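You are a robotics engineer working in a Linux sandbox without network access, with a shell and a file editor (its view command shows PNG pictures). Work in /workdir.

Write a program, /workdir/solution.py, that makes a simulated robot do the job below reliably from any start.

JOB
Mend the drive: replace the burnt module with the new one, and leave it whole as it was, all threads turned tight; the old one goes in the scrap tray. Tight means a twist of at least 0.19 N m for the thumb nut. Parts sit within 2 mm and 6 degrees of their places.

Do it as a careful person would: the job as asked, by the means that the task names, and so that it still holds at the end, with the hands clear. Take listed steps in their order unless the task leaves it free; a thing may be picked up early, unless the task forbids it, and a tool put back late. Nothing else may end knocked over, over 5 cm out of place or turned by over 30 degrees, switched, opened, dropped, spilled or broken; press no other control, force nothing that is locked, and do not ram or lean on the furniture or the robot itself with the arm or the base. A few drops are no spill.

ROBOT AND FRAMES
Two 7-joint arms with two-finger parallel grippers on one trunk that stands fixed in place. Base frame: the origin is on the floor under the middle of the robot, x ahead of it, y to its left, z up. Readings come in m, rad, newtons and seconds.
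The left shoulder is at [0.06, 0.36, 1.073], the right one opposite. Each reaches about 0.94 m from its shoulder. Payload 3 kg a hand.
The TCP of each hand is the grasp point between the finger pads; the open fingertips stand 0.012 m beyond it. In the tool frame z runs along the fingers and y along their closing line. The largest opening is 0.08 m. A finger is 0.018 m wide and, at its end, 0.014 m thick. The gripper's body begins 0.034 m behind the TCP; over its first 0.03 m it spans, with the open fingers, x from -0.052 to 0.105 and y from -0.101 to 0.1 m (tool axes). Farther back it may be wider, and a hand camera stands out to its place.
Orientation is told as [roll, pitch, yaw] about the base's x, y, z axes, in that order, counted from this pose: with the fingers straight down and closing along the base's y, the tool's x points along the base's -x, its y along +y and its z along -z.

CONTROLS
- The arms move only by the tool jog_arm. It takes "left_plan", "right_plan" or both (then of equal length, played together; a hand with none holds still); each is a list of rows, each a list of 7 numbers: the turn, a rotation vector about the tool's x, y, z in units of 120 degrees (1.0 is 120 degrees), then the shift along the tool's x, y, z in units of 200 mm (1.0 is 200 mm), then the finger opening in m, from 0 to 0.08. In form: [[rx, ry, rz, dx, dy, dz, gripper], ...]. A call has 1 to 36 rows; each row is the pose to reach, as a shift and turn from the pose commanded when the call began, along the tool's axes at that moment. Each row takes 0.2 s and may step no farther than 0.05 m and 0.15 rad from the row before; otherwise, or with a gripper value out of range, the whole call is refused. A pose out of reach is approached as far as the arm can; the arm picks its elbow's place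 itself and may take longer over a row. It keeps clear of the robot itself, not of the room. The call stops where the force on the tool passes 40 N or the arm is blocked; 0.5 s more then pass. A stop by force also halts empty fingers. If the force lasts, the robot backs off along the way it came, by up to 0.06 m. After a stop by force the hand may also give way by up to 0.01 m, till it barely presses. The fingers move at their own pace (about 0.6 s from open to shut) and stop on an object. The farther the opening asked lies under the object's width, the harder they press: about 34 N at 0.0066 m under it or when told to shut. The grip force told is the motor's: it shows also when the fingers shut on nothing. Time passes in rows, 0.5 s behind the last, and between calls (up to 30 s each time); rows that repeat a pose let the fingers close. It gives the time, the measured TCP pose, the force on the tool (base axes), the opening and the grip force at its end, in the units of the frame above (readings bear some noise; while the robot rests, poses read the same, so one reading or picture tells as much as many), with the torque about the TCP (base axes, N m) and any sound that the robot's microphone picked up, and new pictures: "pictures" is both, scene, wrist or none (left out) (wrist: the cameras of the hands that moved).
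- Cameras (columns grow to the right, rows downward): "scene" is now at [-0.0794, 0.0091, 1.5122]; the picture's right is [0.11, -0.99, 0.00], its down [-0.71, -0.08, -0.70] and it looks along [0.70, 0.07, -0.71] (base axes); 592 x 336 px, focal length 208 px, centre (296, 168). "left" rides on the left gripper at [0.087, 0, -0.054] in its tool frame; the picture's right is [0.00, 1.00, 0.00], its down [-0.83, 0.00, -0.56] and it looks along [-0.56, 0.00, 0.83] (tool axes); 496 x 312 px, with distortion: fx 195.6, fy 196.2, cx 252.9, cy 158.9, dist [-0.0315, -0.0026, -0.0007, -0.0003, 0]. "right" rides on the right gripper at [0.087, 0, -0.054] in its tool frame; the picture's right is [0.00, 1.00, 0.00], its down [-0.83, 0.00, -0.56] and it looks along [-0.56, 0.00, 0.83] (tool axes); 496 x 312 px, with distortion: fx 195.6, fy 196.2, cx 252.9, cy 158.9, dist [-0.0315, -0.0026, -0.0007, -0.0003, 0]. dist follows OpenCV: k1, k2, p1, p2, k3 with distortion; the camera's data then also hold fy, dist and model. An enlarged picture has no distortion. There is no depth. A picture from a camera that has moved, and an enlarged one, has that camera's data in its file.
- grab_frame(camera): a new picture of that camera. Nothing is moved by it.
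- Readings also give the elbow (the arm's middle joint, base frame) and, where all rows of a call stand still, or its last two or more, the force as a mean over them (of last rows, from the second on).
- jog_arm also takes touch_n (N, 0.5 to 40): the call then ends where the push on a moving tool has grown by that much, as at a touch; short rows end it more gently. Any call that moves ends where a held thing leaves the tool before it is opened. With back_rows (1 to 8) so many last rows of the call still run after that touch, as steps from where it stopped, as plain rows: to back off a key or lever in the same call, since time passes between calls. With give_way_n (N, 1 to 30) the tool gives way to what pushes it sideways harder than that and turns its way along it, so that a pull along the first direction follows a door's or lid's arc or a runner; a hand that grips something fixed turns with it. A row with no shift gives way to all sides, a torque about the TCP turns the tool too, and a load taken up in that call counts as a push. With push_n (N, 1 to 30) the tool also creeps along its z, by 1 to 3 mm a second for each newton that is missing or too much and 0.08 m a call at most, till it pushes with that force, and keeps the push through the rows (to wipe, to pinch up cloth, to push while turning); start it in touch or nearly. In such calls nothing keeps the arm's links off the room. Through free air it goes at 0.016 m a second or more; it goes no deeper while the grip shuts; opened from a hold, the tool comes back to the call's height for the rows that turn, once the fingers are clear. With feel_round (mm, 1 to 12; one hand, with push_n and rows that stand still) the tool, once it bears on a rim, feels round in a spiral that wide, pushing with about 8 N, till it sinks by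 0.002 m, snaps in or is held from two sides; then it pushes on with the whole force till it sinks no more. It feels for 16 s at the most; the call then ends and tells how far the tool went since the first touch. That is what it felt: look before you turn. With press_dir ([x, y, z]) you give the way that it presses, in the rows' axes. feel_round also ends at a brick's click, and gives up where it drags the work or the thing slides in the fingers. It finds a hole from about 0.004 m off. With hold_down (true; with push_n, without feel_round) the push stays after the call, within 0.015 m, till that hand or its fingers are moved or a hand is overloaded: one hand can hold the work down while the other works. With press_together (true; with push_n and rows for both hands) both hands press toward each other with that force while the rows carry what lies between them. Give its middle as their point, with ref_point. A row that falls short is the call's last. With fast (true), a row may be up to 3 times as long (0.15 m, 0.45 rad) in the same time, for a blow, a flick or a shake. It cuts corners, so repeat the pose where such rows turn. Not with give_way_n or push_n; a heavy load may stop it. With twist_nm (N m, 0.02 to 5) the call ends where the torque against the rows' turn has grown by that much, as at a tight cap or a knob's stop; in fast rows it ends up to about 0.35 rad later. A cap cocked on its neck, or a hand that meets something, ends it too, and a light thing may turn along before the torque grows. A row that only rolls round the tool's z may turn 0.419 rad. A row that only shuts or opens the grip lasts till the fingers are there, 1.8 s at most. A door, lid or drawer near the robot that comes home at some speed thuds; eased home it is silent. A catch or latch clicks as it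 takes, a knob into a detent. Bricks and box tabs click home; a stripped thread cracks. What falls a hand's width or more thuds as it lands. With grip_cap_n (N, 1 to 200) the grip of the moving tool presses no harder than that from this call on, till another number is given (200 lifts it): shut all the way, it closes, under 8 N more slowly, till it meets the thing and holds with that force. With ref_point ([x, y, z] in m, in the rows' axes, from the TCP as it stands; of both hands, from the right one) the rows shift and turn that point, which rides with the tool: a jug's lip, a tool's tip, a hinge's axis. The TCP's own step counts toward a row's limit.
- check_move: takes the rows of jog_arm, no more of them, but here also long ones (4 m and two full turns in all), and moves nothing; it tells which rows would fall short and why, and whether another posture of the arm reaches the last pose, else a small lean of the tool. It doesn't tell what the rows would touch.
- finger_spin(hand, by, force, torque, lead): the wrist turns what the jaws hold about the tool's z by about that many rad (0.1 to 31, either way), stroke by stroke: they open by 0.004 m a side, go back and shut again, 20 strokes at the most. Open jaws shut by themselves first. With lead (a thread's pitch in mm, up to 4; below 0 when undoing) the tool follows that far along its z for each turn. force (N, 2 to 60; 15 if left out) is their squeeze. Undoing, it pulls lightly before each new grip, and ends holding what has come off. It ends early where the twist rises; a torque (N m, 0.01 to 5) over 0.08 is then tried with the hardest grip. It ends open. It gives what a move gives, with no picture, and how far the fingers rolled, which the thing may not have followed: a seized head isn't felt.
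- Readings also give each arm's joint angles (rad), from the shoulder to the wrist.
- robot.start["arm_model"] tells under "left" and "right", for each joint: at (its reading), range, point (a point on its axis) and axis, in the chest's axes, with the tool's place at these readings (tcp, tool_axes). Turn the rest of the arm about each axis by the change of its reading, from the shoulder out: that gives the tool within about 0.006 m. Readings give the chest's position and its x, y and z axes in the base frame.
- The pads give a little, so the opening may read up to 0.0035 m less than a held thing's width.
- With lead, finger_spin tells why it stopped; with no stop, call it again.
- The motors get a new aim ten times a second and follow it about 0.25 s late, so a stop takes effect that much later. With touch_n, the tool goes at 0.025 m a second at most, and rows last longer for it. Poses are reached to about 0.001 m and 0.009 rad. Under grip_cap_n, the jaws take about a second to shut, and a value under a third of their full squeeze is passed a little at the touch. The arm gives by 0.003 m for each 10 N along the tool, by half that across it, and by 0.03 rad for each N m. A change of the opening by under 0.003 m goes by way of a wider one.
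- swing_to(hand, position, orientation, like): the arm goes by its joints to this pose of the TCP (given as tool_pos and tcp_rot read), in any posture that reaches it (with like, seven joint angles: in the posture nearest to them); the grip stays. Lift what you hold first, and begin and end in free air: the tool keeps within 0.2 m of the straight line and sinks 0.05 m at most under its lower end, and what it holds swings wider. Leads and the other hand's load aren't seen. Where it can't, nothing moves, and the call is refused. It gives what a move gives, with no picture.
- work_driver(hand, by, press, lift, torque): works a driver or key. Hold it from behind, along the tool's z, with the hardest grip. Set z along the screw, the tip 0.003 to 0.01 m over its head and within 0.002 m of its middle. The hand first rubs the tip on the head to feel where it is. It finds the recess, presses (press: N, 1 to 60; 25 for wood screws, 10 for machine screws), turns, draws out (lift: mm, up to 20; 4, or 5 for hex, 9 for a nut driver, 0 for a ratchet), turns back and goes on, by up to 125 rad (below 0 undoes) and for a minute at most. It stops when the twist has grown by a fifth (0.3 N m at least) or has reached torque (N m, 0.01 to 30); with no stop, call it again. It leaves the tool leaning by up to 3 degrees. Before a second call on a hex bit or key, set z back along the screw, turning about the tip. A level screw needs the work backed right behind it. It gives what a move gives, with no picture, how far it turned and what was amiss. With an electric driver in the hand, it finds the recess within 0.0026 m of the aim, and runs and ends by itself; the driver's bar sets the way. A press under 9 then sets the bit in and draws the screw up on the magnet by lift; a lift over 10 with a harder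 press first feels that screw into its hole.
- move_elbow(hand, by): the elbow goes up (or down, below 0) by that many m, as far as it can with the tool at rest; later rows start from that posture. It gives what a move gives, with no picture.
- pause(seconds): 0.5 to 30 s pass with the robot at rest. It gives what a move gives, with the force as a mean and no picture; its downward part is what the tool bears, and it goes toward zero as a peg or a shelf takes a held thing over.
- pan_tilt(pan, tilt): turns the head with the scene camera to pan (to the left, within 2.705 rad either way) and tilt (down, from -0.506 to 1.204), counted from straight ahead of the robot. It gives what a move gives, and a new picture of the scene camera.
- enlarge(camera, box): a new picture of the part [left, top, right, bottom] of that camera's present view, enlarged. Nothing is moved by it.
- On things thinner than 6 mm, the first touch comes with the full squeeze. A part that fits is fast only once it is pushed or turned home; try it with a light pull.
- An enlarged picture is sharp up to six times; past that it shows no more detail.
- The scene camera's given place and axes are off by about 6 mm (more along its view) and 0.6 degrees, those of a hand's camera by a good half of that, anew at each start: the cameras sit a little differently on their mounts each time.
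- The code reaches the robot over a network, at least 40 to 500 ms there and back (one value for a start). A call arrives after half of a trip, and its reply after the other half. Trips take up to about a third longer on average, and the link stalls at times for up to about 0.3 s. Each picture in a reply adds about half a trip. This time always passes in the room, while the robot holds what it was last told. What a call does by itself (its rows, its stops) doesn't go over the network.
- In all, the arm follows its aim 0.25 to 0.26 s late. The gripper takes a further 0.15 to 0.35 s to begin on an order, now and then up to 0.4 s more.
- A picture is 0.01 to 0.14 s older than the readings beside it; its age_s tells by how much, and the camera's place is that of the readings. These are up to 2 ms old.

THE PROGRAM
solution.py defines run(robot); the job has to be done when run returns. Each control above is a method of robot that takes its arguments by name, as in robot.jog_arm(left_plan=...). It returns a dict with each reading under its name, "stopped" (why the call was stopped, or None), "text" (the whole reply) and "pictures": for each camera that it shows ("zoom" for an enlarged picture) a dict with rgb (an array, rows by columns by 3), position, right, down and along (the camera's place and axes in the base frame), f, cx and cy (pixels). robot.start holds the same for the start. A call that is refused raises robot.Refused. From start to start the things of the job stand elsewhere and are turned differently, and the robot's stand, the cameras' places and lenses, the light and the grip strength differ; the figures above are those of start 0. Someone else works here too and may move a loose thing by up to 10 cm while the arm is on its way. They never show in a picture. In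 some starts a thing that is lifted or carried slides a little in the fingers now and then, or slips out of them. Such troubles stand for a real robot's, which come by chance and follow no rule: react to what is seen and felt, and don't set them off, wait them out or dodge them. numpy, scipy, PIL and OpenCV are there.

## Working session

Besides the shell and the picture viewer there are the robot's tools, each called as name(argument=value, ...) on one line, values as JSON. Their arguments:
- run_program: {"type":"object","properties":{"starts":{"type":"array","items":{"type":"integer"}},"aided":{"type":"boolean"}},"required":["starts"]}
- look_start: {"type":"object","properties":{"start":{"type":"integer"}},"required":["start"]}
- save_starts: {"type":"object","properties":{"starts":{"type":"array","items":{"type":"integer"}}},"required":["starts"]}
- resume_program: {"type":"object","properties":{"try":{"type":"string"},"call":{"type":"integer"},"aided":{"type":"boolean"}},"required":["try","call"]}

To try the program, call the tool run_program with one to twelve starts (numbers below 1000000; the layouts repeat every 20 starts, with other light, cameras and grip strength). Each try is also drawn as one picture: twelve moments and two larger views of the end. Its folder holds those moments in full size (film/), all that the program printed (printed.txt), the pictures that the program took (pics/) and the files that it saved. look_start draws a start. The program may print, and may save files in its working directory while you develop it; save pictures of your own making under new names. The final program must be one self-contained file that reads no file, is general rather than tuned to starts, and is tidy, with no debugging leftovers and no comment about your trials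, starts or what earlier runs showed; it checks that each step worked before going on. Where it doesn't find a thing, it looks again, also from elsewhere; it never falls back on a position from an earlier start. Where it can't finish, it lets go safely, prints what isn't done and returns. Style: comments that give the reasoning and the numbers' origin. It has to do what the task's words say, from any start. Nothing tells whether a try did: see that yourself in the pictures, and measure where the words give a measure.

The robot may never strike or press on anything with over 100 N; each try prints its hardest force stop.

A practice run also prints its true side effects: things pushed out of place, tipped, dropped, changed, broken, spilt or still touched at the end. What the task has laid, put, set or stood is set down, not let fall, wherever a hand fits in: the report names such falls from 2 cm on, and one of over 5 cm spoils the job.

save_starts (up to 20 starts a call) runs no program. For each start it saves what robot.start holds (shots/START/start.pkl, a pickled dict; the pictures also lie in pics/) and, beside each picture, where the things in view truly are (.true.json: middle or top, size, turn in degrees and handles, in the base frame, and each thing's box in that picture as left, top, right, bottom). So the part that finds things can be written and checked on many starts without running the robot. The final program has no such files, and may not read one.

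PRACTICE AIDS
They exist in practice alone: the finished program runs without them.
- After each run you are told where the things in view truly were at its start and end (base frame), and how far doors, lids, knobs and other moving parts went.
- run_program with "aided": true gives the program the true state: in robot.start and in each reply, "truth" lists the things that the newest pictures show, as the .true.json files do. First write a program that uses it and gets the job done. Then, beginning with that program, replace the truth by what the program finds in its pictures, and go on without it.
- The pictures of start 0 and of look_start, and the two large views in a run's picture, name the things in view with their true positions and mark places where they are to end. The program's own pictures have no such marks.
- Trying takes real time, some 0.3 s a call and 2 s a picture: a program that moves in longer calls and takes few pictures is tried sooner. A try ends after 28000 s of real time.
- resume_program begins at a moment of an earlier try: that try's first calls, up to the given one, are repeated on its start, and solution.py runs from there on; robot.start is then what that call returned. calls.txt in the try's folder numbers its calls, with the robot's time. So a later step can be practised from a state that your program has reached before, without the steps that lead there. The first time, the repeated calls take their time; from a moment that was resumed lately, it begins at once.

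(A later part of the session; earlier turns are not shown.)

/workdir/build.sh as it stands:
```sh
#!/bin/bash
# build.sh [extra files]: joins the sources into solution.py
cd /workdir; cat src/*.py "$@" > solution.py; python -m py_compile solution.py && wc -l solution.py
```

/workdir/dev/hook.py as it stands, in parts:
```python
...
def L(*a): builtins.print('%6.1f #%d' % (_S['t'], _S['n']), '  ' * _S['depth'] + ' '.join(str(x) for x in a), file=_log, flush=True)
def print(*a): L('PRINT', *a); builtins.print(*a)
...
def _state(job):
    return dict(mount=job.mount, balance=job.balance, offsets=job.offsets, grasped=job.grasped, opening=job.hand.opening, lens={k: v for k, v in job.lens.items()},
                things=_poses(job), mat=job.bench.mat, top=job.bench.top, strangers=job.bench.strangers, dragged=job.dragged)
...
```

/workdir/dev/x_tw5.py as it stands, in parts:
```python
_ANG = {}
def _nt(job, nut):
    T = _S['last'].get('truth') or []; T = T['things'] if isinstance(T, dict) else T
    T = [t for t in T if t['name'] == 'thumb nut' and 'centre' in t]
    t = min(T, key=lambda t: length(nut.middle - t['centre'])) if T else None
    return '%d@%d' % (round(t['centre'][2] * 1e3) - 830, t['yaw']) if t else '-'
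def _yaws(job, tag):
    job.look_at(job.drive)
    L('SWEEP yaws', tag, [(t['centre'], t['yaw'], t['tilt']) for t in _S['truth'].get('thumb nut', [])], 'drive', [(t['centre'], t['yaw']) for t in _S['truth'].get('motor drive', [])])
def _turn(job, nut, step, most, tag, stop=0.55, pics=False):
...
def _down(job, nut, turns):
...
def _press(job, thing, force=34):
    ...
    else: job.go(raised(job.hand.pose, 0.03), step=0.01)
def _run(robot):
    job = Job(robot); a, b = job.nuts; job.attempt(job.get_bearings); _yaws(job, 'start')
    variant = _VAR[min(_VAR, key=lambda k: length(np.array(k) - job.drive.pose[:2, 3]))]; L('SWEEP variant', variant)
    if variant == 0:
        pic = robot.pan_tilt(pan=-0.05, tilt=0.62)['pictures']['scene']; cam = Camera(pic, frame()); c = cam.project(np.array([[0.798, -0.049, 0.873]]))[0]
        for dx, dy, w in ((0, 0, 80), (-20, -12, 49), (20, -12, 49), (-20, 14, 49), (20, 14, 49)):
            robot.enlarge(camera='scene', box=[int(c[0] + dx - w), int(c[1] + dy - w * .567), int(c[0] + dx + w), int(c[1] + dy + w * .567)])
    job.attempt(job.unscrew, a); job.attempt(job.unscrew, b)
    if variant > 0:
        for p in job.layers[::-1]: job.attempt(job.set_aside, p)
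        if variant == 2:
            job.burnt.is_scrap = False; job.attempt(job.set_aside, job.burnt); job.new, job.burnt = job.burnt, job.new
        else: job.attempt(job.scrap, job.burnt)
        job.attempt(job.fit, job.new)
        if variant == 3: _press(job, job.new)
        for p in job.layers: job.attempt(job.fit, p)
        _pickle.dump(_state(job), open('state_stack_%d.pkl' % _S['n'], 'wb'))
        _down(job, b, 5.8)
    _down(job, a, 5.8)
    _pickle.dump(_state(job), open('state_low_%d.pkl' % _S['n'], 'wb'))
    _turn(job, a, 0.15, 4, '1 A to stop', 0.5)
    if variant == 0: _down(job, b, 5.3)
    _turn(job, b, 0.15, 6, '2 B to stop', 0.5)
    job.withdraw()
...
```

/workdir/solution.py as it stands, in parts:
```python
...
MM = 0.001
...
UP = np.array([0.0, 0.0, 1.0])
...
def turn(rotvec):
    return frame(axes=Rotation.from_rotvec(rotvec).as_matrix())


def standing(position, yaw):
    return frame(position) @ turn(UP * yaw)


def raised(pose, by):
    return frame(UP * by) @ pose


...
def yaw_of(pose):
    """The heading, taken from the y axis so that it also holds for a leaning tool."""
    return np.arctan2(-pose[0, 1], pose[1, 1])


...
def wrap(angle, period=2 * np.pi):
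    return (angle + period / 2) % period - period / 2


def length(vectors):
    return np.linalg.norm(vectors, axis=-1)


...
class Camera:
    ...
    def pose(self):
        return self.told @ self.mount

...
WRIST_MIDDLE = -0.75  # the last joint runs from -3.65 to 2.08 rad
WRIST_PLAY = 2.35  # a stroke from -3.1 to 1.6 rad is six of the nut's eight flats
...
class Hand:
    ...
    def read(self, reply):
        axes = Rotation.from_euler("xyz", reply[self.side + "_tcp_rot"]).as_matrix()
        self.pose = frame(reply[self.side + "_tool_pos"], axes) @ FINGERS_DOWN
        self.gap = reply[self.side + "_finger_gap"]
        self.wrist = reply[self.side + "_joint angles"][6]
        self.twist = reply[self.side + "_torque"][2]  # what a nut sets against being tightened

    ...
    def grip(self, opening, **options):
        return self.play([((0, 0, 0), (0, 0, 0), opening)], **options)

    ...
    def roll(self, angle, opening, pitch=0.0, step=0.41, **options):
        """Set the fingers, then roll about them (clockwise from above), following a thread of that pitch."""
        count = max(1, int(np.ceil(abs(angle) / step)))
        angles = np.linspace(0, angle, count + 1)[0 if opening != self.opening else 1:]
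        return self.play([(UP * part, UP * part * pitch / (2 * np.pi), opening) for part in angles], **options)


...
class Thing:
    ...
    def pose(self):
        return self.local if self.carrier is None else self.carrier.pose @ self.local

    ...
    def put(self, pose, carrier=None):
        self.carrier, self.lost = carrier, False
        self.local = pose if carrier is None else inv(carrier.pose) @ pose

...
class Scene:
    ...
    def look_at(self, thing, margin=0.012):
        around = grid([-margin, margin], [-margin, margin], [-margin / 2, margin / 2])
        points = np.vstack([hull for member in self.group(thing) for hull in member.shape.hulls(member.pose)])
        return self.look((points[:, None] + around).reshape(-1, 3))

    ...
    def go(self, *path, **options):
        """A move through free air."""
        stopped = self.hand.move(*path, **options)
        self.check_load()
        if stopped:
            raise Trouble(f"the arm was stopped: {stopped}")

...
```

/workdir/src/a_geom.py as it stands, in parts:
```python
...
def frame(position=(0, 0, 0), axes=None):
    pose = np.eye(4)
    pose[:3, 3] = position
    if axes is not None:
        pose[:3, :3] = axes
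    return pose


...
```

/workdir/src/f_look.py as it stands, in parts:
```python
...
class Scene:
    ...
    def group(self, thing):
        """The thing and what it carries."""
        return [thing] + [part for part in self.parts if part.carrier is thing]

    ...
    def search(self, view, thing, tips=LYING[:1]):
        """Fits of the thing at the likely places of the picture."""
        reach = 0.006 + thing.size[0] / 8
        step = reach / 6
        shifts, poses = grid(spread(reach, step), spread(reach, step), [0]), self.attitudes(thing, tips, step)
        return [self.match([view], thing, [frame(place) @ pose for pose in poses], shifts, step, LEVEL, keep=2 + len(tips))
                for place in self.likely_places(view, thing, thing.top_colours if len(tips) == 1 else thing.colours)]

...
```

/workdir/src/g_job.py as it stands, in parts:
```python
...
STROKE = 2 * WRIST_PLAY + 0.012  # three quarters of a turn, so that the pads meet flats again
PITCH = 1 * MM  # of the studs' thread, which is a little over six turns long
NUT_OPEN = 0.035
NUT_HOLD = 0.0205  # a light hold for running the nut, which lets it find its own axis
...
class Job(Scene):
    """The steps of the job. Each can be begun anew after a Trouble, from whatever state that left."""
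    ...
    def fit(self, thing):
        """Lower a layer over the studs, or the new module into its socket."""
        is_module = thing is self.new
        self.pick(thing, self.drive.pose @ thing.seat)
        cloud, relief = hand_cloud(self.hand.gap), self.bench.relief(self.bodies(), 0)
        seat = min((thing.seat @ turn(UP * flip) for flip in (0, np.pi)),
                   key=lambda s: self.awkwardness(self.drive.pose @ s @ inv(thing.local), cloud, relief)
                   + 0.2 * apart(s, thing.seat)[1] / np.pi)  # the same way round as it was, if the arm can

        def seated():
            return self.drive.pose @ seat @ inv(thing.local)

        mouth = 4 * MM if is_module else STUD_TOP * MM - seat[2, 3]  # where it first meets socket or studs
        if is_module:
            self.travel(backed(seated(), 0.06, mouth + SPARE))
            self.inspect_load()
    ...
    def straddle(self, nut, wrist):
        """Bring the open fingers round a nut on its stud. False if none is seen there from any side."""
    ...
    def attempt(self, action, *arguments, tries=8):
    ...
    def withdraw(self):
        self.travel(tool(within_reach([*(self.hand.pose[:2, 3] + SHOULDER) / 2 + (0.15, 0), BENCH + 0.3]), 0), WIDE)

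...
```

```bash
cd /workdir; python - <<'E'
s=open('dev/x_tw5.py').read()
head=s[:s.index('def _run(robot):')]
open('dev/x_tw6.py','w').write(head+'''
def _all(job, tag):
    job.look_at(job.drive)
    L('SWEEP all', tag, [(k[:9], t['centre'], t['yaw'], t['tilt']) for k, v in _S['truth'].items() for t in v if 'tray' not in k and 'plate' not in k])
def _run(robot):
    job = Job(robot); a, b = job.nuts; job.attempt(job.get_bearings); _yaws(job, 'start')
    variant = _VAR[min(_VAR, key=lambda k: length(np.array(k) - job.drive.pose[:2, 3]))]; L('SWEEP variant', variant)
    job.attempt(job.unscrew, a); job.attempt(job.unscrew, b)
    flip = turn(UP * np.pi)
    if variant == 0:
        job.attempt(job.set_aside, job.layers[-1])
        _down(job, a, 5.8); _turn(job, a, 0.15, 3, '1 A no guard', 0.5)
        if _ANG[a.name] > 6.15 * 2 * np.pi:
            a.seat = raised(a.seat, -5 * MM); job.straddle(a, WRIST_MIDDLE + WRIST_PLAY); log = []
            while _ANG[a.name] < 15.75 * 2 * np.pi:
                k = min(STROKE, 15.8 * 2 * np.pi - _ANG[a.name]); job.hand.grip(NUT_HOLD); y0 = yaw_of(job.hand.pose)
                st = job.hand.roll(k, NUT_HOLD, PITCH, twist_nm=0.15); k += wrap(y0 - yaw_of(job.hand.pose) - k); _ANG[a.name] += k
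                a.put(standing(a.pose[:3, 3] - UP * k / 2 / np.pi * PITCH, yaw_of(job.hand.pose)), job.drive); log.append('%.2f %s' % (_ANG[a.name] / 2 / np.pi, _nt(job, a)))
                job.hand.roll(-STROKE if not st else 0, NUT_OPEN)
                if st: break
            L('SWEEP deeper', log); a.seat = raised(a.seat, -5 * MM); job.go(raised(job.hand.pose, 0.03), step=0.01)
            _turn(job, a, 0.15, 3, '2 A on fan', 0.5)
        return job.withdraw()
    for p in job.layers[::-1]: job.attempt(job.set_aside, p)
    if variant == 3:
        job.burnt.is_scrap = False; job.attempt(job.set_aside, job.burnt); job.new, job.burnt = job.burnt, job.new
        for p in job.layers: p.seat = p.seat @ flip
    else: job.attempt(job.scrap, job.burnt)
    if variant in (1, 3): job.new.seat = job.new.seat @ flip
    job.attempt(job.fit, job.new)
    if variant == 2: _press(job, job.new)
    for p in job.layers: job.attempt(job.fit, p)
    if variant == 2: _press(job, job.layers[-1])
    _all(job, 'stack')
    _pickle.dump(_state(job), open('state_stack_%d.pkl' % _S['n'], 'wb'))
    _down(job, a, 5.8)
    _turn(job, a, 0.15, 2.2, '1 A to stop', 0.5)
    job.straddle(a, WRIST_MIDDLE + 1)
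    r = job.robot.finger_spin(hand='left', by=3, force=15, torque=0.3, lead=1); job.hand.read(r); L('SWEEP spin', r['text'][:600].replace('\\n', ' / '))
    job.hand.grip(NUT_OPEN); job.go(raised(job.hand.pose, 0.04), step=0.01, opening=0.06); _all(job, 'end')
    job.withdraw()
_VAR = {(0.649, 0.241): 0, (0.66, 0.194): 1, (0.663, 0.245): 2, (0.64, 0.216): 3}
''')
E
sed -i 's/+ 0.2 \* apart(s, thing.seat)\[1\] \/ np.pi)/+ 0.2 * apart(s, thing.seat)[1] \/ np.pi)/' src/g_job.py
./build.sh dev/hook.py dev/x_tw6.py; sed -i 's/+ 0.2 \* apart(s, thing.seat)\[1\]/+ 3 * apart(s, thing.seat)[1]/' solution.py; grep -n "3 \* apart(s" solution.py
```

```text
1973 solution.py
1481:                   + 3 * apart(s, thing.seat)[1] / np.pi)  # the same way round as it was, if the arm can
```

run_program(starts=[1,2,4,7], aided=true)

```text
start 1: the program ran to its end; ended at 392 s after 194 calls; force stops 0; side effects: none; picture: runs/034_start1/film.png
truly, at the start (base frame, m): motor drive middle [0.649, 0.241, 0.787], turned -163.0 degrees; new module middle [0.38, 0.078, 0.755], turned -38.0 degrees; drive heat sink middle [0.649, 0.24, 0.786], turned -163.0 degrees; drive fan middle [0.649, 0.24, 0.805], turned -163.0 degrees; finger guard middle [0.649, 0.241, 0.818], turned -163.0 degrees; thumb nut middle [0.683, 0.251, 0.83], turned -163.0 degrees; thumb nut middle [0.615, 0.23, 0.83], turned -163.0 degrees; scrap tray top [0.617, 0.023, 0.744], turned -25.0 degrees; motor drive leaflet middle [0.798, -0.049, 0.873], turned -135.0 degrees; scrap tray middle [0.617, 0.023, 0.752], turned -25.0 degrees; spares plate middle [0.38, 0.078, 0.744], turned -128.0 degrees
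truly, at the end (base frame, m): motor drive middle [0.649, 0.241, 0.787], turned -162.0 degrees; new module middle [0.38, 0.078, 0.755], turned -38.0 degrees; drive heat sink middle [0.649, 0.241, 0.786], turned -162.0 degrees; drive fan middle [0.649, 0.241, 0.805], turned -162.0 degrees; finger guard middle [0.699, 0.13, 0.745], turned 153.0 degrees; thumb nut middle [0.77, 0.301, 0.747], turned -162.0 degrees; thumb nut middle [0.615, 0.23, 0.83], turned 142.0 degrees; burnt module middle [0.649, 0.241, 0.767], turned -162.0 degrees; scrap tray top [0.617, 0.023, 0.744], turned -25.0 degrees; spares plate middle [0.38, 0.078, 0.744], turned -128.0 degrees; scrap tray middle [0.617, 0.023, 0.752], turned -25.0 degrees

start 2: the program ran to its end; ended at 690 s after 359 calls; force stops 0; side effects: none; picture: runs/034_start2/film.png
truly, at the start (base frame, m): motor drive middle [0.66, 0.194, 0.787], turned -119.0 degrees; new module middle [0.415, 0.03, 0.755], turned -27.0 degrees; drive heat sink middle [0.66, 0.193, 0.786], turned -119.0 degrees; drive fan middle [0.66, 0.193, 0.805], turned -119.0 degrees; finger guard middle [0.66, 0.194, 0.818], turned -119.0 degrees; thumb nut middle [0.677, 0.225, 0.83], turned -119.0 degrees; thumb nut middle [0.643, 0.162, 0.83], turned -119.0 degrees; scrap tray top [0.53, -0.049, 0.744], turned -135.0 degrees; spares plate middle [0.415, 0.03, 0.744], turned -117.0 degrees; scrap tray middle [0.53, -0.049, 0.752], turned -135.0 degrees
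truly, at the end (base frame, m): motor drive middle [0.659, 0.192, 0.787], turned -119.0 degrees; new module middle [0.659, 0.192, 0.767], turned 61.0 degrees; drive heat sink middle [0.66, 0.192, 0.786], turned -119.0 degrees; drive fan middle [0.659, 0.192, 0.806], turned -118.0 degrees; finger guard middle [0.659, 0.191, 0.818], turned -118.0 degrees; thumb nut middle [0.75, 0.3, 0.747], turned 61.0 degrees; thumb nut middle [0.642, 0.161, 0.83], turned -167.0 degrees; burnt module middle [0.53, -0.05, 0.751], turned -150.0 degrees; scrap tray top [0.53, -0.05, 0.744], turned -135.0 degrees; spares plate middle [0.415, 0.03, 0.744], turned -117.0 degrees; scrap tray middle [0.53, -0.05, 0.752], turned -135.0 degrees

start 4: the program ran to its end; ended at 742 s after 391 calls; force stops 2, the hardest at 40 N; side effects: none; picture: runs/034_start4/film.png
truly, at the start (base frame, m): motor drive middle [0.663, 0.245, 0.787], turned -129.0 degrees; new module middle [0.35, 0.107, 0.755], turned -57.0 degrees; drive heat sink middle [0.663, 0.245, 0.786], turned -129.0 degrees; drive fan middle [0.663, 0.245, 0.805], turned -129.0 degrees; finger guard middle [0.663, 0.245, 0.818], turned -129.0 degrees; thumb nut middle [0.686, 0.273, 0.83], turned -129.0 degrees; thumb nut middle [0.64, 0.217, 0.83], turned -129.0 degrees; scrap tray top [0.575, -0.011, 0.744], turned -77.0 degrees; spares plate middle [0.35, 0.107, 0.744], turned -147.0 degrees; scrap tray middle [0.575, -0.011, 0.752], turned -77.0 degrees
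truly, at the end (base frame, m): motor drive middle [0.662, 0.244, 0.787], turned -130.0 degrees; new module middle [0.662, 0.244, 0.767], turned -130.0 degrees; drive heat sink middle [0.662, 0.244, 0.786], turned -130.0 degrees; drive fan middle [0.662, 0.243, 0.806], turned -130.0 degrees; finger guard middle [0.662, 0.243, 0.818], turned -130.0 degrees; thumb nut middle [0.76, 0.34, 0.747], turned 51.0 degrees; thumb nut middle [0.639, 0.216, 0.83], turned 26.0 degrees; burnt module middle [0.575, -0.011, 0.751], turned 103.0 degrees; scrap tray top [0.575, -0.011, 0.744], turned -77.0 degrees; spares plate middle [0.35, 0.107, 0.744], turned -147.0 degrees; scrap tray middle [0.575, -0.011, 0.752], turned -77.0 degrees

start 7: the program ran to its end; ended at 612 s after 362 calls; force stops 0; side effects: none; picture: runs/034_start7/film.png
truly, at the start (base frame, m): motor drive middle [0.64, 0.216, 0.787], turned -133.0 degrees; new module middle [0.394, 0.021, 0.755], turned -50.0 degrees; drive heat sink middle [0.641, 0.216, 0.786], turned -133.0 degrees; drive fan middle [0.641, 0.216, 0.805], turned -133.0 degrees; finger guard middle [0.64, 0.216, 0.818], turned -133.0 degrees; thumb nut middle [0.665, 0.242, 0.83], turned -133.0 degrees; thumb nut middle [0.616, 0.19, 0.83], turned -133.0 degrees; scrap tray top [0.527, -0.084, 0.744], turned -148.0 degrees; motor drive leaflet middle [0.808, -0.059, 0.873], turned -134.0 degrees; scrap tray middle [0.527, -0.084, 0.752], turned -148.0 degrees
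truly, at the end (base frame, m): motor drive middle [0.635, 0.214, 0.787], turned -133.0 degrees; new module middle [0.394, 0.021, 0.755], turned -50.0 degrees; drive heat sink middle [0.635, 0.214, 0.786], turned 47.0 degrees; drive fan middle [0.635, 0.214, 0.805], turned 47.0 degrees; finger guard middle [0.635, 0.214, 0.818], turned 47.0 degrees; thumb nut middle [0.739, 0.31, 0.747], turned 137.0 degrees; thumb nut middle [0.611, 0.187, 0.83], turned -44.0 degrees; scrap tray top [0.527, -0.084, 0.744], turned -148.0 degrees; spares plate middle [0.394, 0.021, 0.744], turned -140.0 degrees
```

```bash
cd /workdir; for r in runs/034_*; do echo "== $r"; grep -E "SWEEP|PRINT" $r/log.txt | cut -c1-1000; done
```

```text
== runs/034_start1
  40.1 #13 SWEEP yaws start [([0.683, 0.251, 0.83], -163.0, 0), ([0.615, 0.23, 0.83], -163.0, 0)] drive [([0.649, 0.241, 0.787], -163.0)]
  40.1 #13 SWEEP variant 0
 358.1 #163 SWEEP down first nut 5.8 ['6@-128', '5@-38', '4@52', '3@142', '3@-128', '2@-38', '1@52']
 386.9 #190 SWEEP 1 A no guard first nut 5.824:0.03/11/23.3/0@-154 5.848:-0.01/11/23.3/0@-163 5.872:0.01/12/23.3/0@-171 5.896:0.00/12/23.3/0@-180 5.919:0.01/11/23.3/0@172 5.943:0.07/11/23.3/0@163 5.967:0.16/12/23.3/0@155 5.977:0.20/12/23.3/0@151 5.986:0.27/10/23.3/0@148 5.996:0.26/11/23.3/0@145 6.005:0.33/12/23.3/0@142 6.015:0.68/11/23.7/0@142
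 390.0 #193 SWEEP yaws 1 A no guard [([0.77, 0.301, 0.747], -162.0, 0), ([0.615, 0.23, 0.83], 142.0, 0)] drive [([0.649, 0.241, 0.787], -162.0)]
== runs/034_start2
  44.8 #13 SWEEP yaws start [([0.677, 0.225, 0.83], -119.0, 0), ([0.643, 0.162, 0.83], -119.0, 0)] drive [([0.66, 0.194, 0.787], -119.0)]
  44.8 #13 SWEEP variant 1
 494.2 #255 SWEEP all stack [('motor dri', [0.66, 0.193, 0.787], -118.0, 0), ('new modul', [0.66, 0.193, 0.767], 62.0, 0), ('drive hea', [0.66, 0.193, 0.786], -118.0, 0), ('drive fan', [0.66, 0.193, 0.805], -118.0, 0), ('finger gu', [0.66, 0.193, 0.818], -118.0, 0), ('thumb nut', [0.75, 0.3, 0.747], 61.0, 0), ('thumb nut', [0.589, 0.079, 0.747], 107.0, 0), ('motor dri', [0.814, -0.012, 0.873], -136.0, 0), ('mini reel', [0.919, 0.356, 0.793], -135.0, 1), ('mini reel', [0.943, 0.38, 0.793], -135.0, 1), ('mini reel', [0.967, 0.404, 0.793], -135.0, 1), ('placer no', [0.868, 0.442, 0.769], -135.0, 0), ('reel stan', [0.933, 0.414, 0.751], -135.0, 0)]
 612.4 #313 SWEEP down first nut 5.8 ['6@92', '5@-178', '4@-88', '3@2', '3@92', '2@-178', '1@-88']
 648.5 #343 SWEEP 1 A to stop first nut 5.824:-0.01/10/23.4/0@67 5.848:0.00/11/23.4/0@58 5.872:0.00/10/23.4/0@50 5.896:-0.01/11/23.4/0@41 5.920:0.00/10/23.4/0@33 5.944:0.00/12/23.4/0@24 5.968:-0.02/10/23.4/0@15 5.991:0.02/11/23.4/0@7 6.015:0.02/10/23.4/0@-2 6.039:-0.03/12/23.4/0@-10 6.063:0.02/12/23.4/0@-19 6.087:0.00/10/23.4/0@-27 6.111:-0.03/10/23.4/0@-36 6.135:-0.01/10/23.4/0@-44 6.159:0.00/9/23.4/0@-53
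 651.8 #346 SWEEP yaws 1 A to stop [([0.75, 0.3, 0.747], 61.0, 0), ([0.642, 0.161, 0.83], -53.0, 0)] drive [([0.659, 0.192, 0.787], -119.0)]
 682.3 #355 SWEEP spin time_s: 682.3 / left_tool_pos: [0.6419, 0.1596, 0.8374] / left_tcp_rot: [0.002, -0.002, -1.749] / left_ft_force: [0.6, 0.0, 0.0] / left_mean force: [0.01, 0.39, -0.03] / left_torque: [-0.01, 0.0, 0.0] / left_finger_gap: 0.0377 / left_gripper_force: 0.1 / left_joint angles: [0.028, 0.56, 0.311, 1.962, -0.265, 0.658, -1.244] / left_elbow: [0.2959, 0.3272, 1.2975] / right_tool_pos: [0.3492, -0.4003, 1.1487] / right_tcp_rot: [0.0, 0.0, 0.0] / right_ft_force: [-0.2, -0.6, 0.1] / right_mean force: [0.17, 0.06, 0.02] / right_torque: [0.02, 0.02, -0.04] / right_finger_gap: 0.08 / right_gripper_force: 0.1 / right_joint angles: [0.307, 
 685.4 #358 SWEEP all end [('motor dri', [0.659, 0.192, 0.787], -119.0, 0), ('new modul', [0.659, 0.192, 0.767], 61.0, 0), ('drive hea', [0.66, 0.192, 0.786], -119.0, 2), ('drive fan', [0.659, 0.192, 0.806], -118.0, 2), ('finger gu', [0.659, 0.191, 0.818], -118.0, 2), ('thumb nut', [0.75, 0.3, 0.747], 61.0, 0), ('thumb nut', [0.642, 0.161, 0.83], -167.0, 0), ('motor dri', [0.814, -0.012, 0.873], -136.0, 0), ('mini reel', [0.919, 0.356, 0.793], -135.0, 1), ('mini reel', [0.943, 0.38, 0.793], -135.0, 1), ('mini reel', [0.967, 0.404, 0.793], -135.0, 1), ('placer no', [0.868, 0.442, 0.769], -135.0, 0), ('reel stan', [0.933, 0.414, 0.751], -135.0, 0)]
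== runs/034_start4
  45.5 #13 SWEEP yaws start [([0.686, 0.273, 0.83], -129.0, 0), ([0.64, 0.217, 0.83], -129.0, 0)] drive [([0.663, 0.245, 0.787], -129.0)]
  45.5 #13 SWEEP variant 2
 421.3 #200 SWEEP press new module 786.7/4 786.6/6 786.7/9 786.6/12 786.5/14 786.4/18 786.4/21 786.9/5 786.8/6 786.6/11 786.5/12 786.4/16 786.9/3 786.8/7
 547.4 #288 SWEEP press finger guard 834.7/2 834.6/6 834.4/11 834.4/12 834.3/14 834.3/18 834.3/21 834.2/23 834.1/26 834.0/32 834.0/34
 551.5 #292 SWEEP all stack [('motor dri', [0.663, 0.245, 0.787], -129.0, 0), ('new modul', [0.663, 0.245, 0.767], -129.0, 0), ('drive hea', [0.663, 0.246, 0.786], -129.0, 0), ('drive fan', [0.663, 0.245, 0.805], -129.0, 0), ('finger gu', [0.663, 0.245, 0.818], -129.0, 0), ('thumb nut', [0.76, 0.34, 0.747], 51.0, 0), ('thumb nut', [0.58, 0.141, 0.747], 140.0, 0), ('mini reel', [0.919, 0.355, 0.793], -135.0, 1), ('mini reel', [0.943, 0.379, 0.793], -135.0, 1), ('mini reel', [0.967, 0.403, 0.793], -135.0, 1), ('placer no', [0.868, 0.442, 0.769], -135.0, 0), ('placer no', [0.904, 0.479, 0.769], -135.0, 0), ('motor dri', [0.798, -0.049, 0.873], -135.0, 0), ('reel stan', [0.933, 0.413, 0.751], -135.0, 0)]
 658.4 #347 SWEEP down first nut 5.801 ['6@-83', '5@7', '4@97', '3@-174', '3@-84', '2@7', '1@97']
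 696.0 #377 SWEEP 1 A to stop first nut 5.825:0.01/10/23.4/0@-109 5.849:0.02/10/23.4/0@-118 5.873:-0.03/8/23.4/0@-126 5.897:-0.02/9/23.4/0@-135 5.920:-0.03/8/23.4/0@-144 5.944:-0.01/8/23.4/0@-152 5.968:-0.03/8/23.4/0@-161 5.992:-0.02/8/23.4/0@-169 6.016:0.01/8/23.4/0@-178 6.040:-0.03/8/23.4/0@173 6.064:0.04/9/23.4/0@165 6.088:-0.05/9/23.4/0@156 6.111:-0.02/6/23.4/0@148 6.135:-0.04/8/23.4/0@139 6.159:-0.01/6/23.4/0@130
 699.1 #380 SWEEP yaws 1 A to stop [([0.76, 0.34, 0.747], 51.0, 0), ([0.639, 0.216, 0.83], 130.0, 0)] drive [([0.662, 0.244, 0.787], -130.0)]
 735.8 #387 SWEEP spin time_s: 735.8 / left_tool_pos: [0.6394, 0.2162, 0.8381] / left_tcp_rot: [0.002, 0.011, -0.281] / left_ft_force: [0.5, 0.6, 0.5] / left_mean force: [0.0, -0.27, 0.22] / left_torque: [-0.03, 0.0, -0.04] / left_finger_gap: 0.0371 / left_gripper_force: 0.1 / left_joint angles: [-0.229, 0.555, 0.478, 2.019, -0.405, 0.672, 0.232] / left_elbow: [0.2898, 0.3749, 1.3032] / right_tool_pos: [0.3506, -0.4001, 1.1516] / right_tcp_rot: [0.0, 0.0, 0.0] / right_ft_force: [-0.1, -0.8, 0.4] / right_mean force: [0.03, 0.21, 0.09] / right_torque: [-0.01, -0.01, 0.0] / right_finger_gap: 0.0802 / right_gripper_force: 0.0 / right_joint angles: [0.18
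 739.1 #390 SWEEP all end [('motor dri', [0.662, 0.244, 0.787], -130.0, 0), ('new modul', [0.662, 0.244, 0.767], -130.0, 0), ('drive hea', [0.662, 0.244, 0.786], -130.0, 2), ('drive fan', [0.662, 0.243, 0.806], -130.0, 2), ('finger gu', [0.662, 0.243, 0.818], -130.0, 2), ('thumb nut', [0.76, 0.34, 0.747], 51.0, 0), ('thumb nut', [0.639, 0.216, 0.83], 26.0, 0), ('motor dri', [0.798, -0.049, 0.873], -135.0, 0), ('mini reel', [0.919, 0.355, 0.793], -135.0, 1), ('mini reel', [0.943, 0.379, 0.793], -135.0, 1), ('mini reel', [0.967, 0.403, 0.793], -135.0, 1), ('placer no', [0.868, 0.442, 0.769], -135.0, 0), ('reel stan', [0.933, 0.413, 0.751], -135.0, 0)]
== runs/034_start7
  42.3 #13 SWEEP yaws start [([0.665, 0.242, 0.83], -133.0, 0), ([0.616, 0.19, 0.83], -133.0, 0)] drive [([0.64, 0.216, 0.787], -133.0)]
  42.3 #13 SWEEP variant 3
 449.4 #254 SWEEP all stack [('motor dri', [0.638, 0.216, 0.787], -131.0, 0), ('new modul', [0.394, 0.021, 0.755], -50.0, 0), ('drive hea', [0.638, 0.216, 0.786], 50.0, 0), ('drive fan', [0.638, 0.216, 0.805], 50.0, 0), ('finger gu', [0.638, 0.216, 0.818], 49.0, 0), ('thumb nut', [0.739, 0.31, 0.747], 137.0, 0), ('thumb nut', [0.54, 0.118, 0.747], 136.0, 0), ('placer no', [0.868, 0.371, 0.769], -135.0, 0), ('placer no', [0.904, 0.408, 0.769], -135.0, 0), ('mini reel', [0.919, 0.285, 0.793], -135.0, 1), ('mini reel', [0.943, 0.309, 0.793], -135.0, 1), ('motor dri', [0.808, -0.059, 0.873], -134.0, 0), ('reel stan', [0.933, 0.343, 0.751], -135.0, 0)]
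 551.3 #317 SWEEP down first nut 5.801 ['6@48', '5@138', '4@-132', '3@-42', '3@48', '2@138', '1@-132']
 578.7 #343 SWEEP 1 A to stop first nut 5.825:0.05/8/23.3/0@23 5.849:0.02/8/23.3/0@14 5.873:0.01/10/23.3/0@6 5.896:0.02/9/23.3/0@-3 5.920:0.06/9/23.3/0@-11 5.944:0.06/7/23.3/0@-20 5.968:0.15/10/23.3/0@-28 5.978:0.22/10/23.3/0@-32 5.987:0.27/7/23.3/0@-35 5.997:0.26/8/23.3/0@-38 6.006:0.27/7/23.3/0@-41 6.016:0.58/7/23.3/0@-43
 581.8 #346 SWEEP yaws 1 A to stop [([0.739, 0.31, 0.747], 137.0, 0), ([0.611, 0.187, 0.83], -43.0, 0)] drive [([0.635, 0.214, 0.787], -132.0)]
 602.2 #357 SWEEP spin time_s: 602.2 / left_tool_pos: [0.6107, 0.1873, 0.839] / left_tcp_rot: [0.0, -0.003, 2.873] / left_ft_force: [0.7, 0.3, 0.0] / left_mean force: [0.03, 0.2, 0.1] / left_torque: [-0.03, -0.04, 0.01] / left_finger_gap: 0.0384 / left_gripper_force: 0.1 / left_joint angles: [-0.473, 0.625, 0.78, 2.079, -0.679, 0.716, -2.658] / left_elbow: [0.2919, 0.4122, 1.2951] / right_tool_pos: [0.3491, -0.4025, 1.1498] / right_tcp_rot: [0.0, 0.0, 0.0] / right_ft_force: [-0.5, 0.8, -0.4] / right_mean force: [0.05, 0.09, 0.1] / right_torque: [-0.02, 0.03, 0.0] / right_finger_gap: 0.0799 / right_gripper_force: 0.1 / right_joint angles: [0.063, -0.
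 605.0 #360 SWEEP all end [('motor dri', [0.635, 0.214, 0.787], -133.0, 0), ('new modul', [0.394, 0.021, 0.755], -50.0, 0), ('drive hea', [0.635, 0.214, 0.786], 47.0, 0), ('drive fan', [0.635, 0.214, 0.805], 47.0, 0), ('finger gu', [0.635, 0.214, 0.818], 47.0, 0), ('thumb nut', [0.739, 0.31, 0.747], 137.0, 0), ('thumb nut', [0.611, 0.187, 0.83], -44.0, 0), ('motor dri', [0.808, -0.059, 0.873], -134.0, 0), ('mini reel', [0.919, 0.285, 0.793], -135.0, 1), ('mini reel', [0.943, 0.309, 0.793], -135.0, 1), ('placer no', [0.868, 0.371, 0.769], -135.0, 0), ('placer no', [0.904, 0.408, 0.769], -135.0, 0), ('reel stan', [0.933, 0.343, 0.751], -135.0, 0)]
```

```bash
cd /workdir; grep -h -i "spin" runs/034_start2/calls.txt runs/034_start7/calls.txt | cut -c1-400; python - <<'E'
s=open('dev/x_tw6.py').read()
head=s[:s.index('def _run(robot):')]
open('dev/x_tw7.py','w').write(head+'''
def _deeper(job, a, most):
    job.straddle(a, WRIST_MIDDLE + WRIST_PLAY); log = []; st = None
    while _ANG[a.name] < most * 2 * np.pi and not st:
        job.hand.grip(NUT_HOLD); y0 = yaw_of(job.hand.pose); w0 = job.hand.wrist
        st = job.hand.roll(STROKE, NUT_HOLD, PITCH, twist_nm=0.15, step=0.3); k = w0 - job.hand.wrist; _ANG[a.name] += k
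        a.put(standing(a.pose[:3, 3] - UP * k / 2 / np.pi * PITCH, yaw_of(job.hand.pose)), job.drive); log.append('%.2f %s %.2f' % (_ANG[a.name] / 2 / np.pi, _nt(job, a), job.hand.twist))
        job.hand.roll(-STROKE if not st else 0, NUT_OPEN)
    L('SWEEP deeper', log, st); a.seat = frame((0, 0, a.local[2, 3] - a.seat[2, 3])) @ a.seat; job.go(raised(job.hand.pose, 0.04), step=0.01)
    if st:
        _turn(job, a, -0.2, 1.2, 'back'); _turn(job, a, 0.15, 3, '2 A deep', 0.5)
def _run(robot):
    job = Job(robot); a, b = job.nuts; job.attempt(job.get_bearings); _yaws(job, 'start')
    variant = _VAR[min(_VAR, key=lambda k: length(np.array(k) - job.drive.pose[:2, 3]))]; L('SWEEP variant', variant)
    job.attempt(job.unscrew, a); job.attempt(job.unscrew, b)
    for p in job.layers[::-1]: job.attempt(job.set_aside, p)
    if variant == 2: job.burnt.is_scrap = False; job.attempt(job.set_aside, job.burnt)
    else: job.attempt(job.scrap, job.burnt)
    if variant in (0, 3): job.attempt(job.fit, job.new)
    if variant == 3:
        for p in job.layers[:2]: job.attempt(job.fit, p)
    _all(job, 'stack')
    _down(job, a, 5.8)
    _turn(job, a, 0.15, 2.2, '1 A to stop', 0.5)
    if _ANG[a.name] > 6.12 * 2 * np.pi: _deeper(job, a, 15 if variant == 3 else 22)
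    job.straddle(a, WRIST_MIDDLE + 1)
    r = job.robot.finger_spin(hand='left', by=2, force=15, torque=0.3, lead=1); job.hand.read(r); L('SWEEP spin', r['text'][900:].replace('\\n', ' / ')[:700])
    job.hand.grip(NUT_OPEN); job.go(raised(job.hand.pose, 0.04), step=0.01, opening=0.06); _all(job, 'end')
    job.withdraw()
_VAR = {(0.649, 0.241): 0, (0.66, 0.194): 1, (0.663, 0.245): 2, (0.64, 0.216): 3}
''')
E
./build.sh dev/hook.py dev/x_tw7.py
```

```text
355 682.3 s finger_spin
357 602.2 s finger_spin
1965 solution.py
```

run_program(starts=[1,2,4,7], aided=true)

```text
start 1: the program ran to its end; ended at 516 s after 268 calls; force stops 0; side effects: none; picture: runs/035_start1/film.png
truly, at the start (base frame, m): motor drive middle [0.649, 0.241, 0.787], turned -163.0 degrees; new module middle [0.38, 0.078, 0.755], turned -38.0 degrees; drive heat sink middle [0.649, 0.24, 0.786], turned -163.0 degrees; drive fan middle [0.649, 0.24, 0.805], turned -163.0 degrees; finger guard middle [0.649, 0.241, 0.818], turned -163.0 degrees; thumb nut middle [0.683, 0.251, 0.83], turned -163.0 degrees; thumb nut middle [0.615, 0.23, 0.83], turned -163.0 degrees; scrap tray top [0.617, 0.023, 0.744], turned -25.0 degrees; motor drive leaflet middle [0.798, -0.049, 0.873], turned -135.0 degrees; scrap tray middle [0.617, 0.023, 0.752], turned -25.0 degrees; spares plate middle [0.38, 0.078, 0.744], turned -128.0 degrees
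truly, at the end (base frame, m): motor drive middle [0.645, 0.242, 0.787], turned -165.0 degrees; new module middle [0.645, 0.242, 0.767], turned -165.0 degrees; drive heat sink middle [0.8, 0.189, 0.752], turned 153.0 degrees; drive fan middle [0.679, 0.38, 0.747], turned -162.0 degrees; finger guard middle [0.699, 0.13, 0.745], turned 154.0 degrees; thumb nut middle [0.771, 0.297, 0.747], turned -72.0 degrees; thumb nut middle [0.61, 0.233, 0.83], turned 138.0 degrees; burnt module middle [0.617, 0.023, 0.751], turned 155.0 degrees; scrap tray top [0.617, 0.023, 0.744], turned -25.0 degrees; spares plate middle [0.38, 0.078, 0.744], turned -128.0 degrees; scrap tray middle [0.617, 0.023, 0.752], turned -25.0 degrees

start 2: the program ran to its end; ended at 554 s after 271 calls; force stops 0; side effects: none; picture: runs/035_start2/film.png
truly, at the start (base frame, m): motor drive middle [0.66, 0.194, 0.787], turned -119.0 degrees; new module middle [0.415, 0.03, 0.755], turned -27.0 degrees; drive heat sink middle [0.66, 0.193, 0.786], turned -119.0 degrees; drive fan middle [0.66, 0.193, 0.805], turned -119.0 degrees; finger guard middle [0.66, 0.194, 0.818], turned -119.0 degrees; thumb nut middle [0.677, 0.225, 0.83], turned -119.0 degrees; thumb nut middle [0.643, 0.162, 0.83], turned -119.0 degrees; scrap tray top [0.53, -0.049, 0.744], turned -135.0 degrees; spares plate middle [0.415, 0.03, 0.744], turned -117.0 degrees; scrap tray middle [0.53, -0.049, 0.752], turned -135.0 degrees
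truly, at the end (base frame, m): motor drive middle [0.658, 0.193, 0.787], turned -120.0 degrees; new module middle [0.415, 0.03, 0.755], turned -27.0 degrees; drive heat sink middle [0.51, 0.13, 0.752], turned -118.0 degrees; drive fan middle [0.66, 0.35, 0.747], turned -118.0 degrees; finger guard middle [0.54, 0.23, 0.745], turned -163.0 degrees; thumb nut middle [0.75, 0.3, 0.747], turned 151.0 degrees; thumb nut middle [0.64, 0.162, 0.83], turned -135.0 degrees; burnt module middle [0.531, -0.05, 0.751], turned -135.0 degrees; scrap tray top [0.53, -0.05, 0.744], turned -135.0 degrees; spares plate middle [0.415, 0.03, 0.744], turned -117.0 degrees; scrap tray middle [0.53, -0.05, 0.752], turned -135.0 degrees

start 4: the program ran to its end; ended at 535 s after 241 calls; force stops 0; side effects: none; picture: runs/035_start4/film.png
truly, at the start (base frame, m): motor drive middle [0.663, 0.245, 0.787], turned -129.0 degrees; new module middle [0.35, 0.107, 0.755], turned -57.0 degrees; drive heat sink middle [0.663, 0.245, 0.786], turned -129.0 degrees; drive fan middle [0.663, 0.245, 0.805], turned -129.0 degrees; finger guard middle [0.663, 0.245, 0.818], turned -129.0 degrees; thumb nut middle [0.686, 0.273, 0.83], turned -129.0 degrees; thumb nut middle [0.64, 0.217, 0.83], turned -129.0 degrees; scrap tray top [0.575, -0.011, 0.744], turned -77.0 degrees; spares plate middle [0.35, 0.107, 0.744], turned -147.0 degrees; scrap tray middle [0.575, -0.011, 0.752], turned -77.0 degrees
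truly, at the end (base frame, m): motor drive middle [0.663, 0.245, 0.787], turned -130.0 degrees; new module middle [0.35, 0.107, 0.755], turned -57.0 degrees; drive heat sink middle [0.699, 0.401, 0.752], turned -128.0 degrees; drive fan middle [0.799, 0.22, 0.747], turned -173.0 degrees; finger guard middle [0.72, 0.12, 0.745], turned 141.0 degrees; thumb nut middle [0.759, 0.34, 0.747], turned 51.0 degrees; thumb nut middle [0.64, 0.217, 0.83], turned -174.0 degrees; burnt module middle [0.572, 0.31, 0.747], turned -128.0 degrees; scrap tray top [0.575, -0.011, 0.744], turned -77.0 degrees; spares plate middle [0.35, 0.107, 0.744], turned -147.0 degrees; scrap tray middle [0.575, -0.011, 0.752], turned -77.0 degrees

start 7: the program ran to its end; ended at 665 s after 410 calls; force stops 0; side effects: none; picture: runs/035_start7/film.png
truly, at the start (base frame, m): motor drive middle [0.64, 0.216, 0.787], turned -133.0 degrees; new module middle [0.394, 0.021, 0.755], turned -50.0 degrees; drive heat sink middle [0.641, 0.216, 0.786], turned -133.0 degrees; drive fan middle [0.641, 0.216, 0.805], turned -133.0 degrees; finger guard middle [0.64, 0.216, 0.818], turned -133.0 degrees; thumb nut middle [0.665, 0.242, 0.83], turned -133.0 degrees; thumb nut middle [0.616, 0.19, 0.83], turned -133.0 degrees; scrap tray top [0.527, -0.084, 0.744], turned -148.0 degrees; motor drive leaflet middle [0.808, -0.059, 0.873], turned -134.0 degrees; scrap tray middle [0.527, -0.084, 0.752], turned -148.0 degrees
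truly, at the end (base frame, m): motor drive middle [0.636, 0.215, 0.787], turned -133.0 degrees; new module middle [0.636, 0.215, 0.767], turned -133.0 degrees; drive heat sink middle [0.635, 0.215, 0.786], turned -133.0 degrees; drive fan middle [0.635, 0.215, 0.805], turned -133.0 degrees; finger guard middle [0.722, 0.121, 0.745], turned -177.0 degrees; thumb nut middle [0.75, 0.3, 0.747], turned 47.0 degrees; thumb nut middle [0.611, 0.189, 0.83], turned -178.0 degrees; burnt module middle [0.526, -0.084, 0.751], turned -148.0 degrees; scrap tray top [0.527, -0.084, 0.744], turned -148.0 degrees; spares plate middle [0.394, 0.021, 0.744], turned -140.0 degrees
Trying again, as the first nut slipped out of the fingers.
Trying again, as the heat sink has slid in the fingers.
Trying again, as the heat sink sits 2.7 mm off its place.
```

```bash
cd /workdir; for r in runs/035_*; do echo "== $r"; grep -E "SWEEP|PRINT" $r/log.txt | grep -v "SWEEP all" | cut -c1-900; done
```

```text
== runs/035_start1
  40.6 #13 SWEEP yaws start [([0.683, 0.251, 0.83], -163.0, 0), ([0.615, 0.23, 0.83], -163.0, 0)] drive [([0.649, 0.241, 0.787], -163.0)]
  40.6 #13 SWEEP variant 0
 458.9 #227 SWEEP down first nut 5.801 ['6@-128', '5@-38', '4@52', '3@142', '3@-128', '2@-38', '1@52']
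 486.8 #252 SWEEP 1 A to stop first nut 5.825:0.02/11/23.2/0@-153 5.848:0.04/10/23.2/0@-162 5.872:0.02/9/23.2/0@-171 5.896:-0.01/9/23.2/0@-179 5.920:-0.03/8/23.2/0@173 5.944:0.08/10/23.2/0@164 5.968:0.15/9/23.2/0@156 5.977:0.21/10/23.2/0@152 5.987:0.21/9/23.2/0@149 5.997:0.27/9/23.2/0@145 6.006:0.30/10/23.2/0@142 6.016:0.30/9/23.2/0@139 6.025:0.68/10/23.4/0@139
 489.8 #255 SWEEP yaws 1 A to stop [([0.771, 0.297, 0.747], -72.0, 0), ([0.61, 0.232, 0.83], 139.0, 0)] drive [([0.645, 0.242, 0.787], -165.0)]
 508.3 #264 SWEEP spin 
== runs/035_start2
  42.8 #13 SWEEP yaws start [([0.677, 0.225, 0.83], -119.0, 0), ([0.643, 0.162, 0.83], -119.0, 0)] drive [([0.66, 0.194, 0.787], -119.0)]
  42.8 #13 SWEEP variant 1
 492.0 #231 SWEEP down first nut 5.801 ['6@-43', '5@46', '4@136', '3@-134', '3@-44', '2@46', '1@136']
 523.5 #256 SWEEP 1 A to stop first nut 5.825:0.00/10/23.2/0@-70 5.849:0.00/8/23.2/0@-79 5.873:-0.04/10/23.2/0@-87 5.897:0.00/8/23.2/0@-95 5.921:-0.03/9/23.2/0@-104 5.944:0.04/8/23.2/0@-112 5.968:0.18/10/23.2/0@-121 5.978:0.17/9/23.2/0@-124 5.987:0.30/8/23.2/0@-127 5.997:0.25/8/23.2/0@-130 6.007:0.30/10/23.2/0@-134 6.016:0.64/11/23.3/0@-134
 526.5 #259 SWEEP yaws 1 A to stop [([0.75, 0.3, 0.747], 151.0, 0), ([0.64, 0.162, 0.83], -135.0, 0)] drive [([0.658, 0.193, 0.787], -120.0)]
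 545.2 #267 SWEEP spin 
== runs/035_start4
  43.1 #13 SWEEP yaws start [([0.686, 0.273, 0.83], -129.0, 0), ([0.64, 0.217, 0.83], -129.0, 0)] drive [([0.663, 0.245, 0.787], -129.0)]
  43.1 #13 SWEEP variant 2
 469.6 #201 SWEEP down first nut 5.802 ['6@-83', '5@7', '4@96', '3@-174', '3@-84', '2@6', '1@96']
 500.9 #225 SWEEP 1 A to stop first nut 5.826:0.00/10/23.4/0@-110 5.850:-0.03/11/23.4/0@-118 5.873:0.02/10/23.4/0@-127 5.897:0.00/11/23.4/0@-135 5.921:0.01/10/23.4/0@-144 5.945:0.07/8/23.4/0@-153 5.969:0.21/8/23.4/0@-161 5.979:0.26/11/23.4/0@-164 5.988:0.25/10/23.4/0@-168 5.998:0.27/10/23.4/0@-171 6.007:0.48/10/23.4/0@-173 6.017:0.67/10/23.9/0@-173
 504.6 #228 SWEEP yaws 1 A to stop [([0.759, 0.34, 0.747], 51.0, 0), ([0.641, 0.217, 0.83], -173.0, 0)] drive [([0.663, 0.245, 0.787], -129.0)]
 526.1 #237 SWEEP spin 
== runs/035_start7
  40.0 #13 SWEEP yaws start [([0.665, 0.242, 0.83], -133.0, 0), ([0.616, 0.19, 0.83], -133.0, 0)] drive [([0.64, 0.216, 0.787], -133.0)]
  40.0 #13 SWEEP variant 3
 121.3 #47 PRINT Trying again, as the first nut slipped out of the fingers.
 413.6 #225 PRINT Trying again, as the heat sink has slid in the fingers.
 451.9 #255 PRINT Trying again, as the heat sink sits 2.7 mm off its place.
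 607.3 #366 SWEEP down first nut 5.801 ['6@-87', '5@3', '4@93', '3@-177', '3@-87', '2@3', '1@93']
 634.6 #392 SWEEP 1 A to stop first nut 5.825:-0.04/11/23.7/0@-112 5.849:-0.03/11/23.7/0@-121 5.873:0.05/8/23.7/0@-130 5.896:0.01/8/23.7/0@-138 5.920:-0.04/8/23.7/0@-147 5.944:0.08/9/23.7/0@-155 5.968:0.19/8/23.7/0@-164 5.978:0.21/9/23.7/0@-167 5.987:0.29/9/23.7/0@-170 5.997:0.27/6/23.7/0@-173 6.006:0.25/5/23.7/0@-176 6.016:0.65/5/23.5/0@-177
 637.6 #395 SWEEP yaws 1 A to stop [([0.75, 0.3, 0.747], 47.0, 0), ([0.611, 0.189, 0.83], -178.0, 0)] drive [([0.636, 0.215, 0.787], -133.0)]
 657.5 #406 SWEEP spin 
```

```bash
cd /workdir; python - <<'E'
import glob,re,numpy as np
for r in sorted(glob.glob('runs/03[2-5]_*/log.txt')):
    H=[];first=None;on=False
    for l in open(r):
        if '> start_nut' in l: H=[];on=True
        m=re.search(r'< nut_height (-?[\d.e-]+)',l)
        if m:
            if on: H.append(float(m.group(1))*1e3)
            elif first is None: first=float(m.group(1))*1e3
        if 'SWEEP down' in l:
            on=False; res=np.array(H)-(6-0.75*np.arange(1,len(H)+1))
            print(r[5:16],'tight %.2f'%first,np.round(res,2),'mean %.2f'%res.mean())
E
```

```text
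032_start1/ tight -0.35 [-0.42 -0.62 -0.48 -0.4  -0.45 -0.38 -0.42] mean -0.45
032_start2/ tight -0.21 [-0.26  0.19 -0.13 -0.02 -0.05 -0.06 -0.08] mean -0.06
032_start2/ tight -0.21 [-0.52 -0.2  -0.44 -0.53 -0.49 -0.5  -0.52] mean -0.46
032_start4/ tight -0.64 [-0.21 -0.46  0.2  -0.26 -0.16 -0.16 -0.61] mean -0.24
032_start4/ tight -0.64 [-0.78 -0.73 -0.63 -0.66 -0.55 -0.5  -0.34] mean -0.60
032_start9/ tight -0.78 [ 0.31 -0.1  -0.06  0.1   0.02 -0.03  0.17] mean 0.06
032_start9/ tight -0.78 [-0.3  -0.1  -0.34 -0.36 -0.07 -0.2  -0.18] mean -0.22
033_start1/ tight -0.42 [-0.28 -0.31 -0.63 -0.23 -0.43 -0.06 -0.18] mean -0.30
033_start1/ tight -0.42 [-0.35 -0.51 -0.39 -0.26 -0.43 -0.27 -0.31] mean -0.36
033_start2/ tight -0.32 [ 0.02 -0.13 -0.01  0.05 -0.13 -0.05  0.1 ] mean -0.02
033_start2/ tight -0.32 [-0.52 -0.44 -0.36 -0.44 -0.5  -0.45 -0.56] mean -0.47
033_start4/ tight -0.60 [-0.2  -0.37 -0.5  -0.27 -0.28 -0.49 -0.24] mean -0.34
033_start4/ tight -0.60 [-0.68 -0.61 -0.95 -0.64 -0.64 -0.73 -0.58] mean -0.69
034_start1/ tight -0.21 [-0.39 -0.41 -0.42 -0.35 -0.22 -0.38 -0.4 ] mean -0.37
034_start2/ tight -0.35 [-0.51 -0.46 -0.42 -0.42 -0.59 -0.52 -0.43] mean -0.48
034_start4/ tight -0.21 [-0.27 -0.26 -0.27 -0.28 -0.17 -0.25 -0.19] mean -0.24
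034_start7/ tight -0.37 [-0.59 -0.57 -0.63 -0.26 -0.46 -0.26 -0.12] mean -0.41
035_start1/ tight -0.01 [-0.62 -0.23 -0.42 -0.39 -0.44 -0.36 -0.2 ] mean -0.38
035_start2/ tight -0.05 [-0.49 -0.33 -0.37 -0.42 -0.4  -0.31 -0.35] mean -0.38
035_start4/ tight -0.66 [-0.71 -0.69 -0.67 -0.42 -0.56 -0.46 -0.52] mean -0.58
035_start7/ tight -0.42 [-0.14 -0.54 -0.15 -0.46 -0.59 -0.5  -0.95] mean -0.47
```

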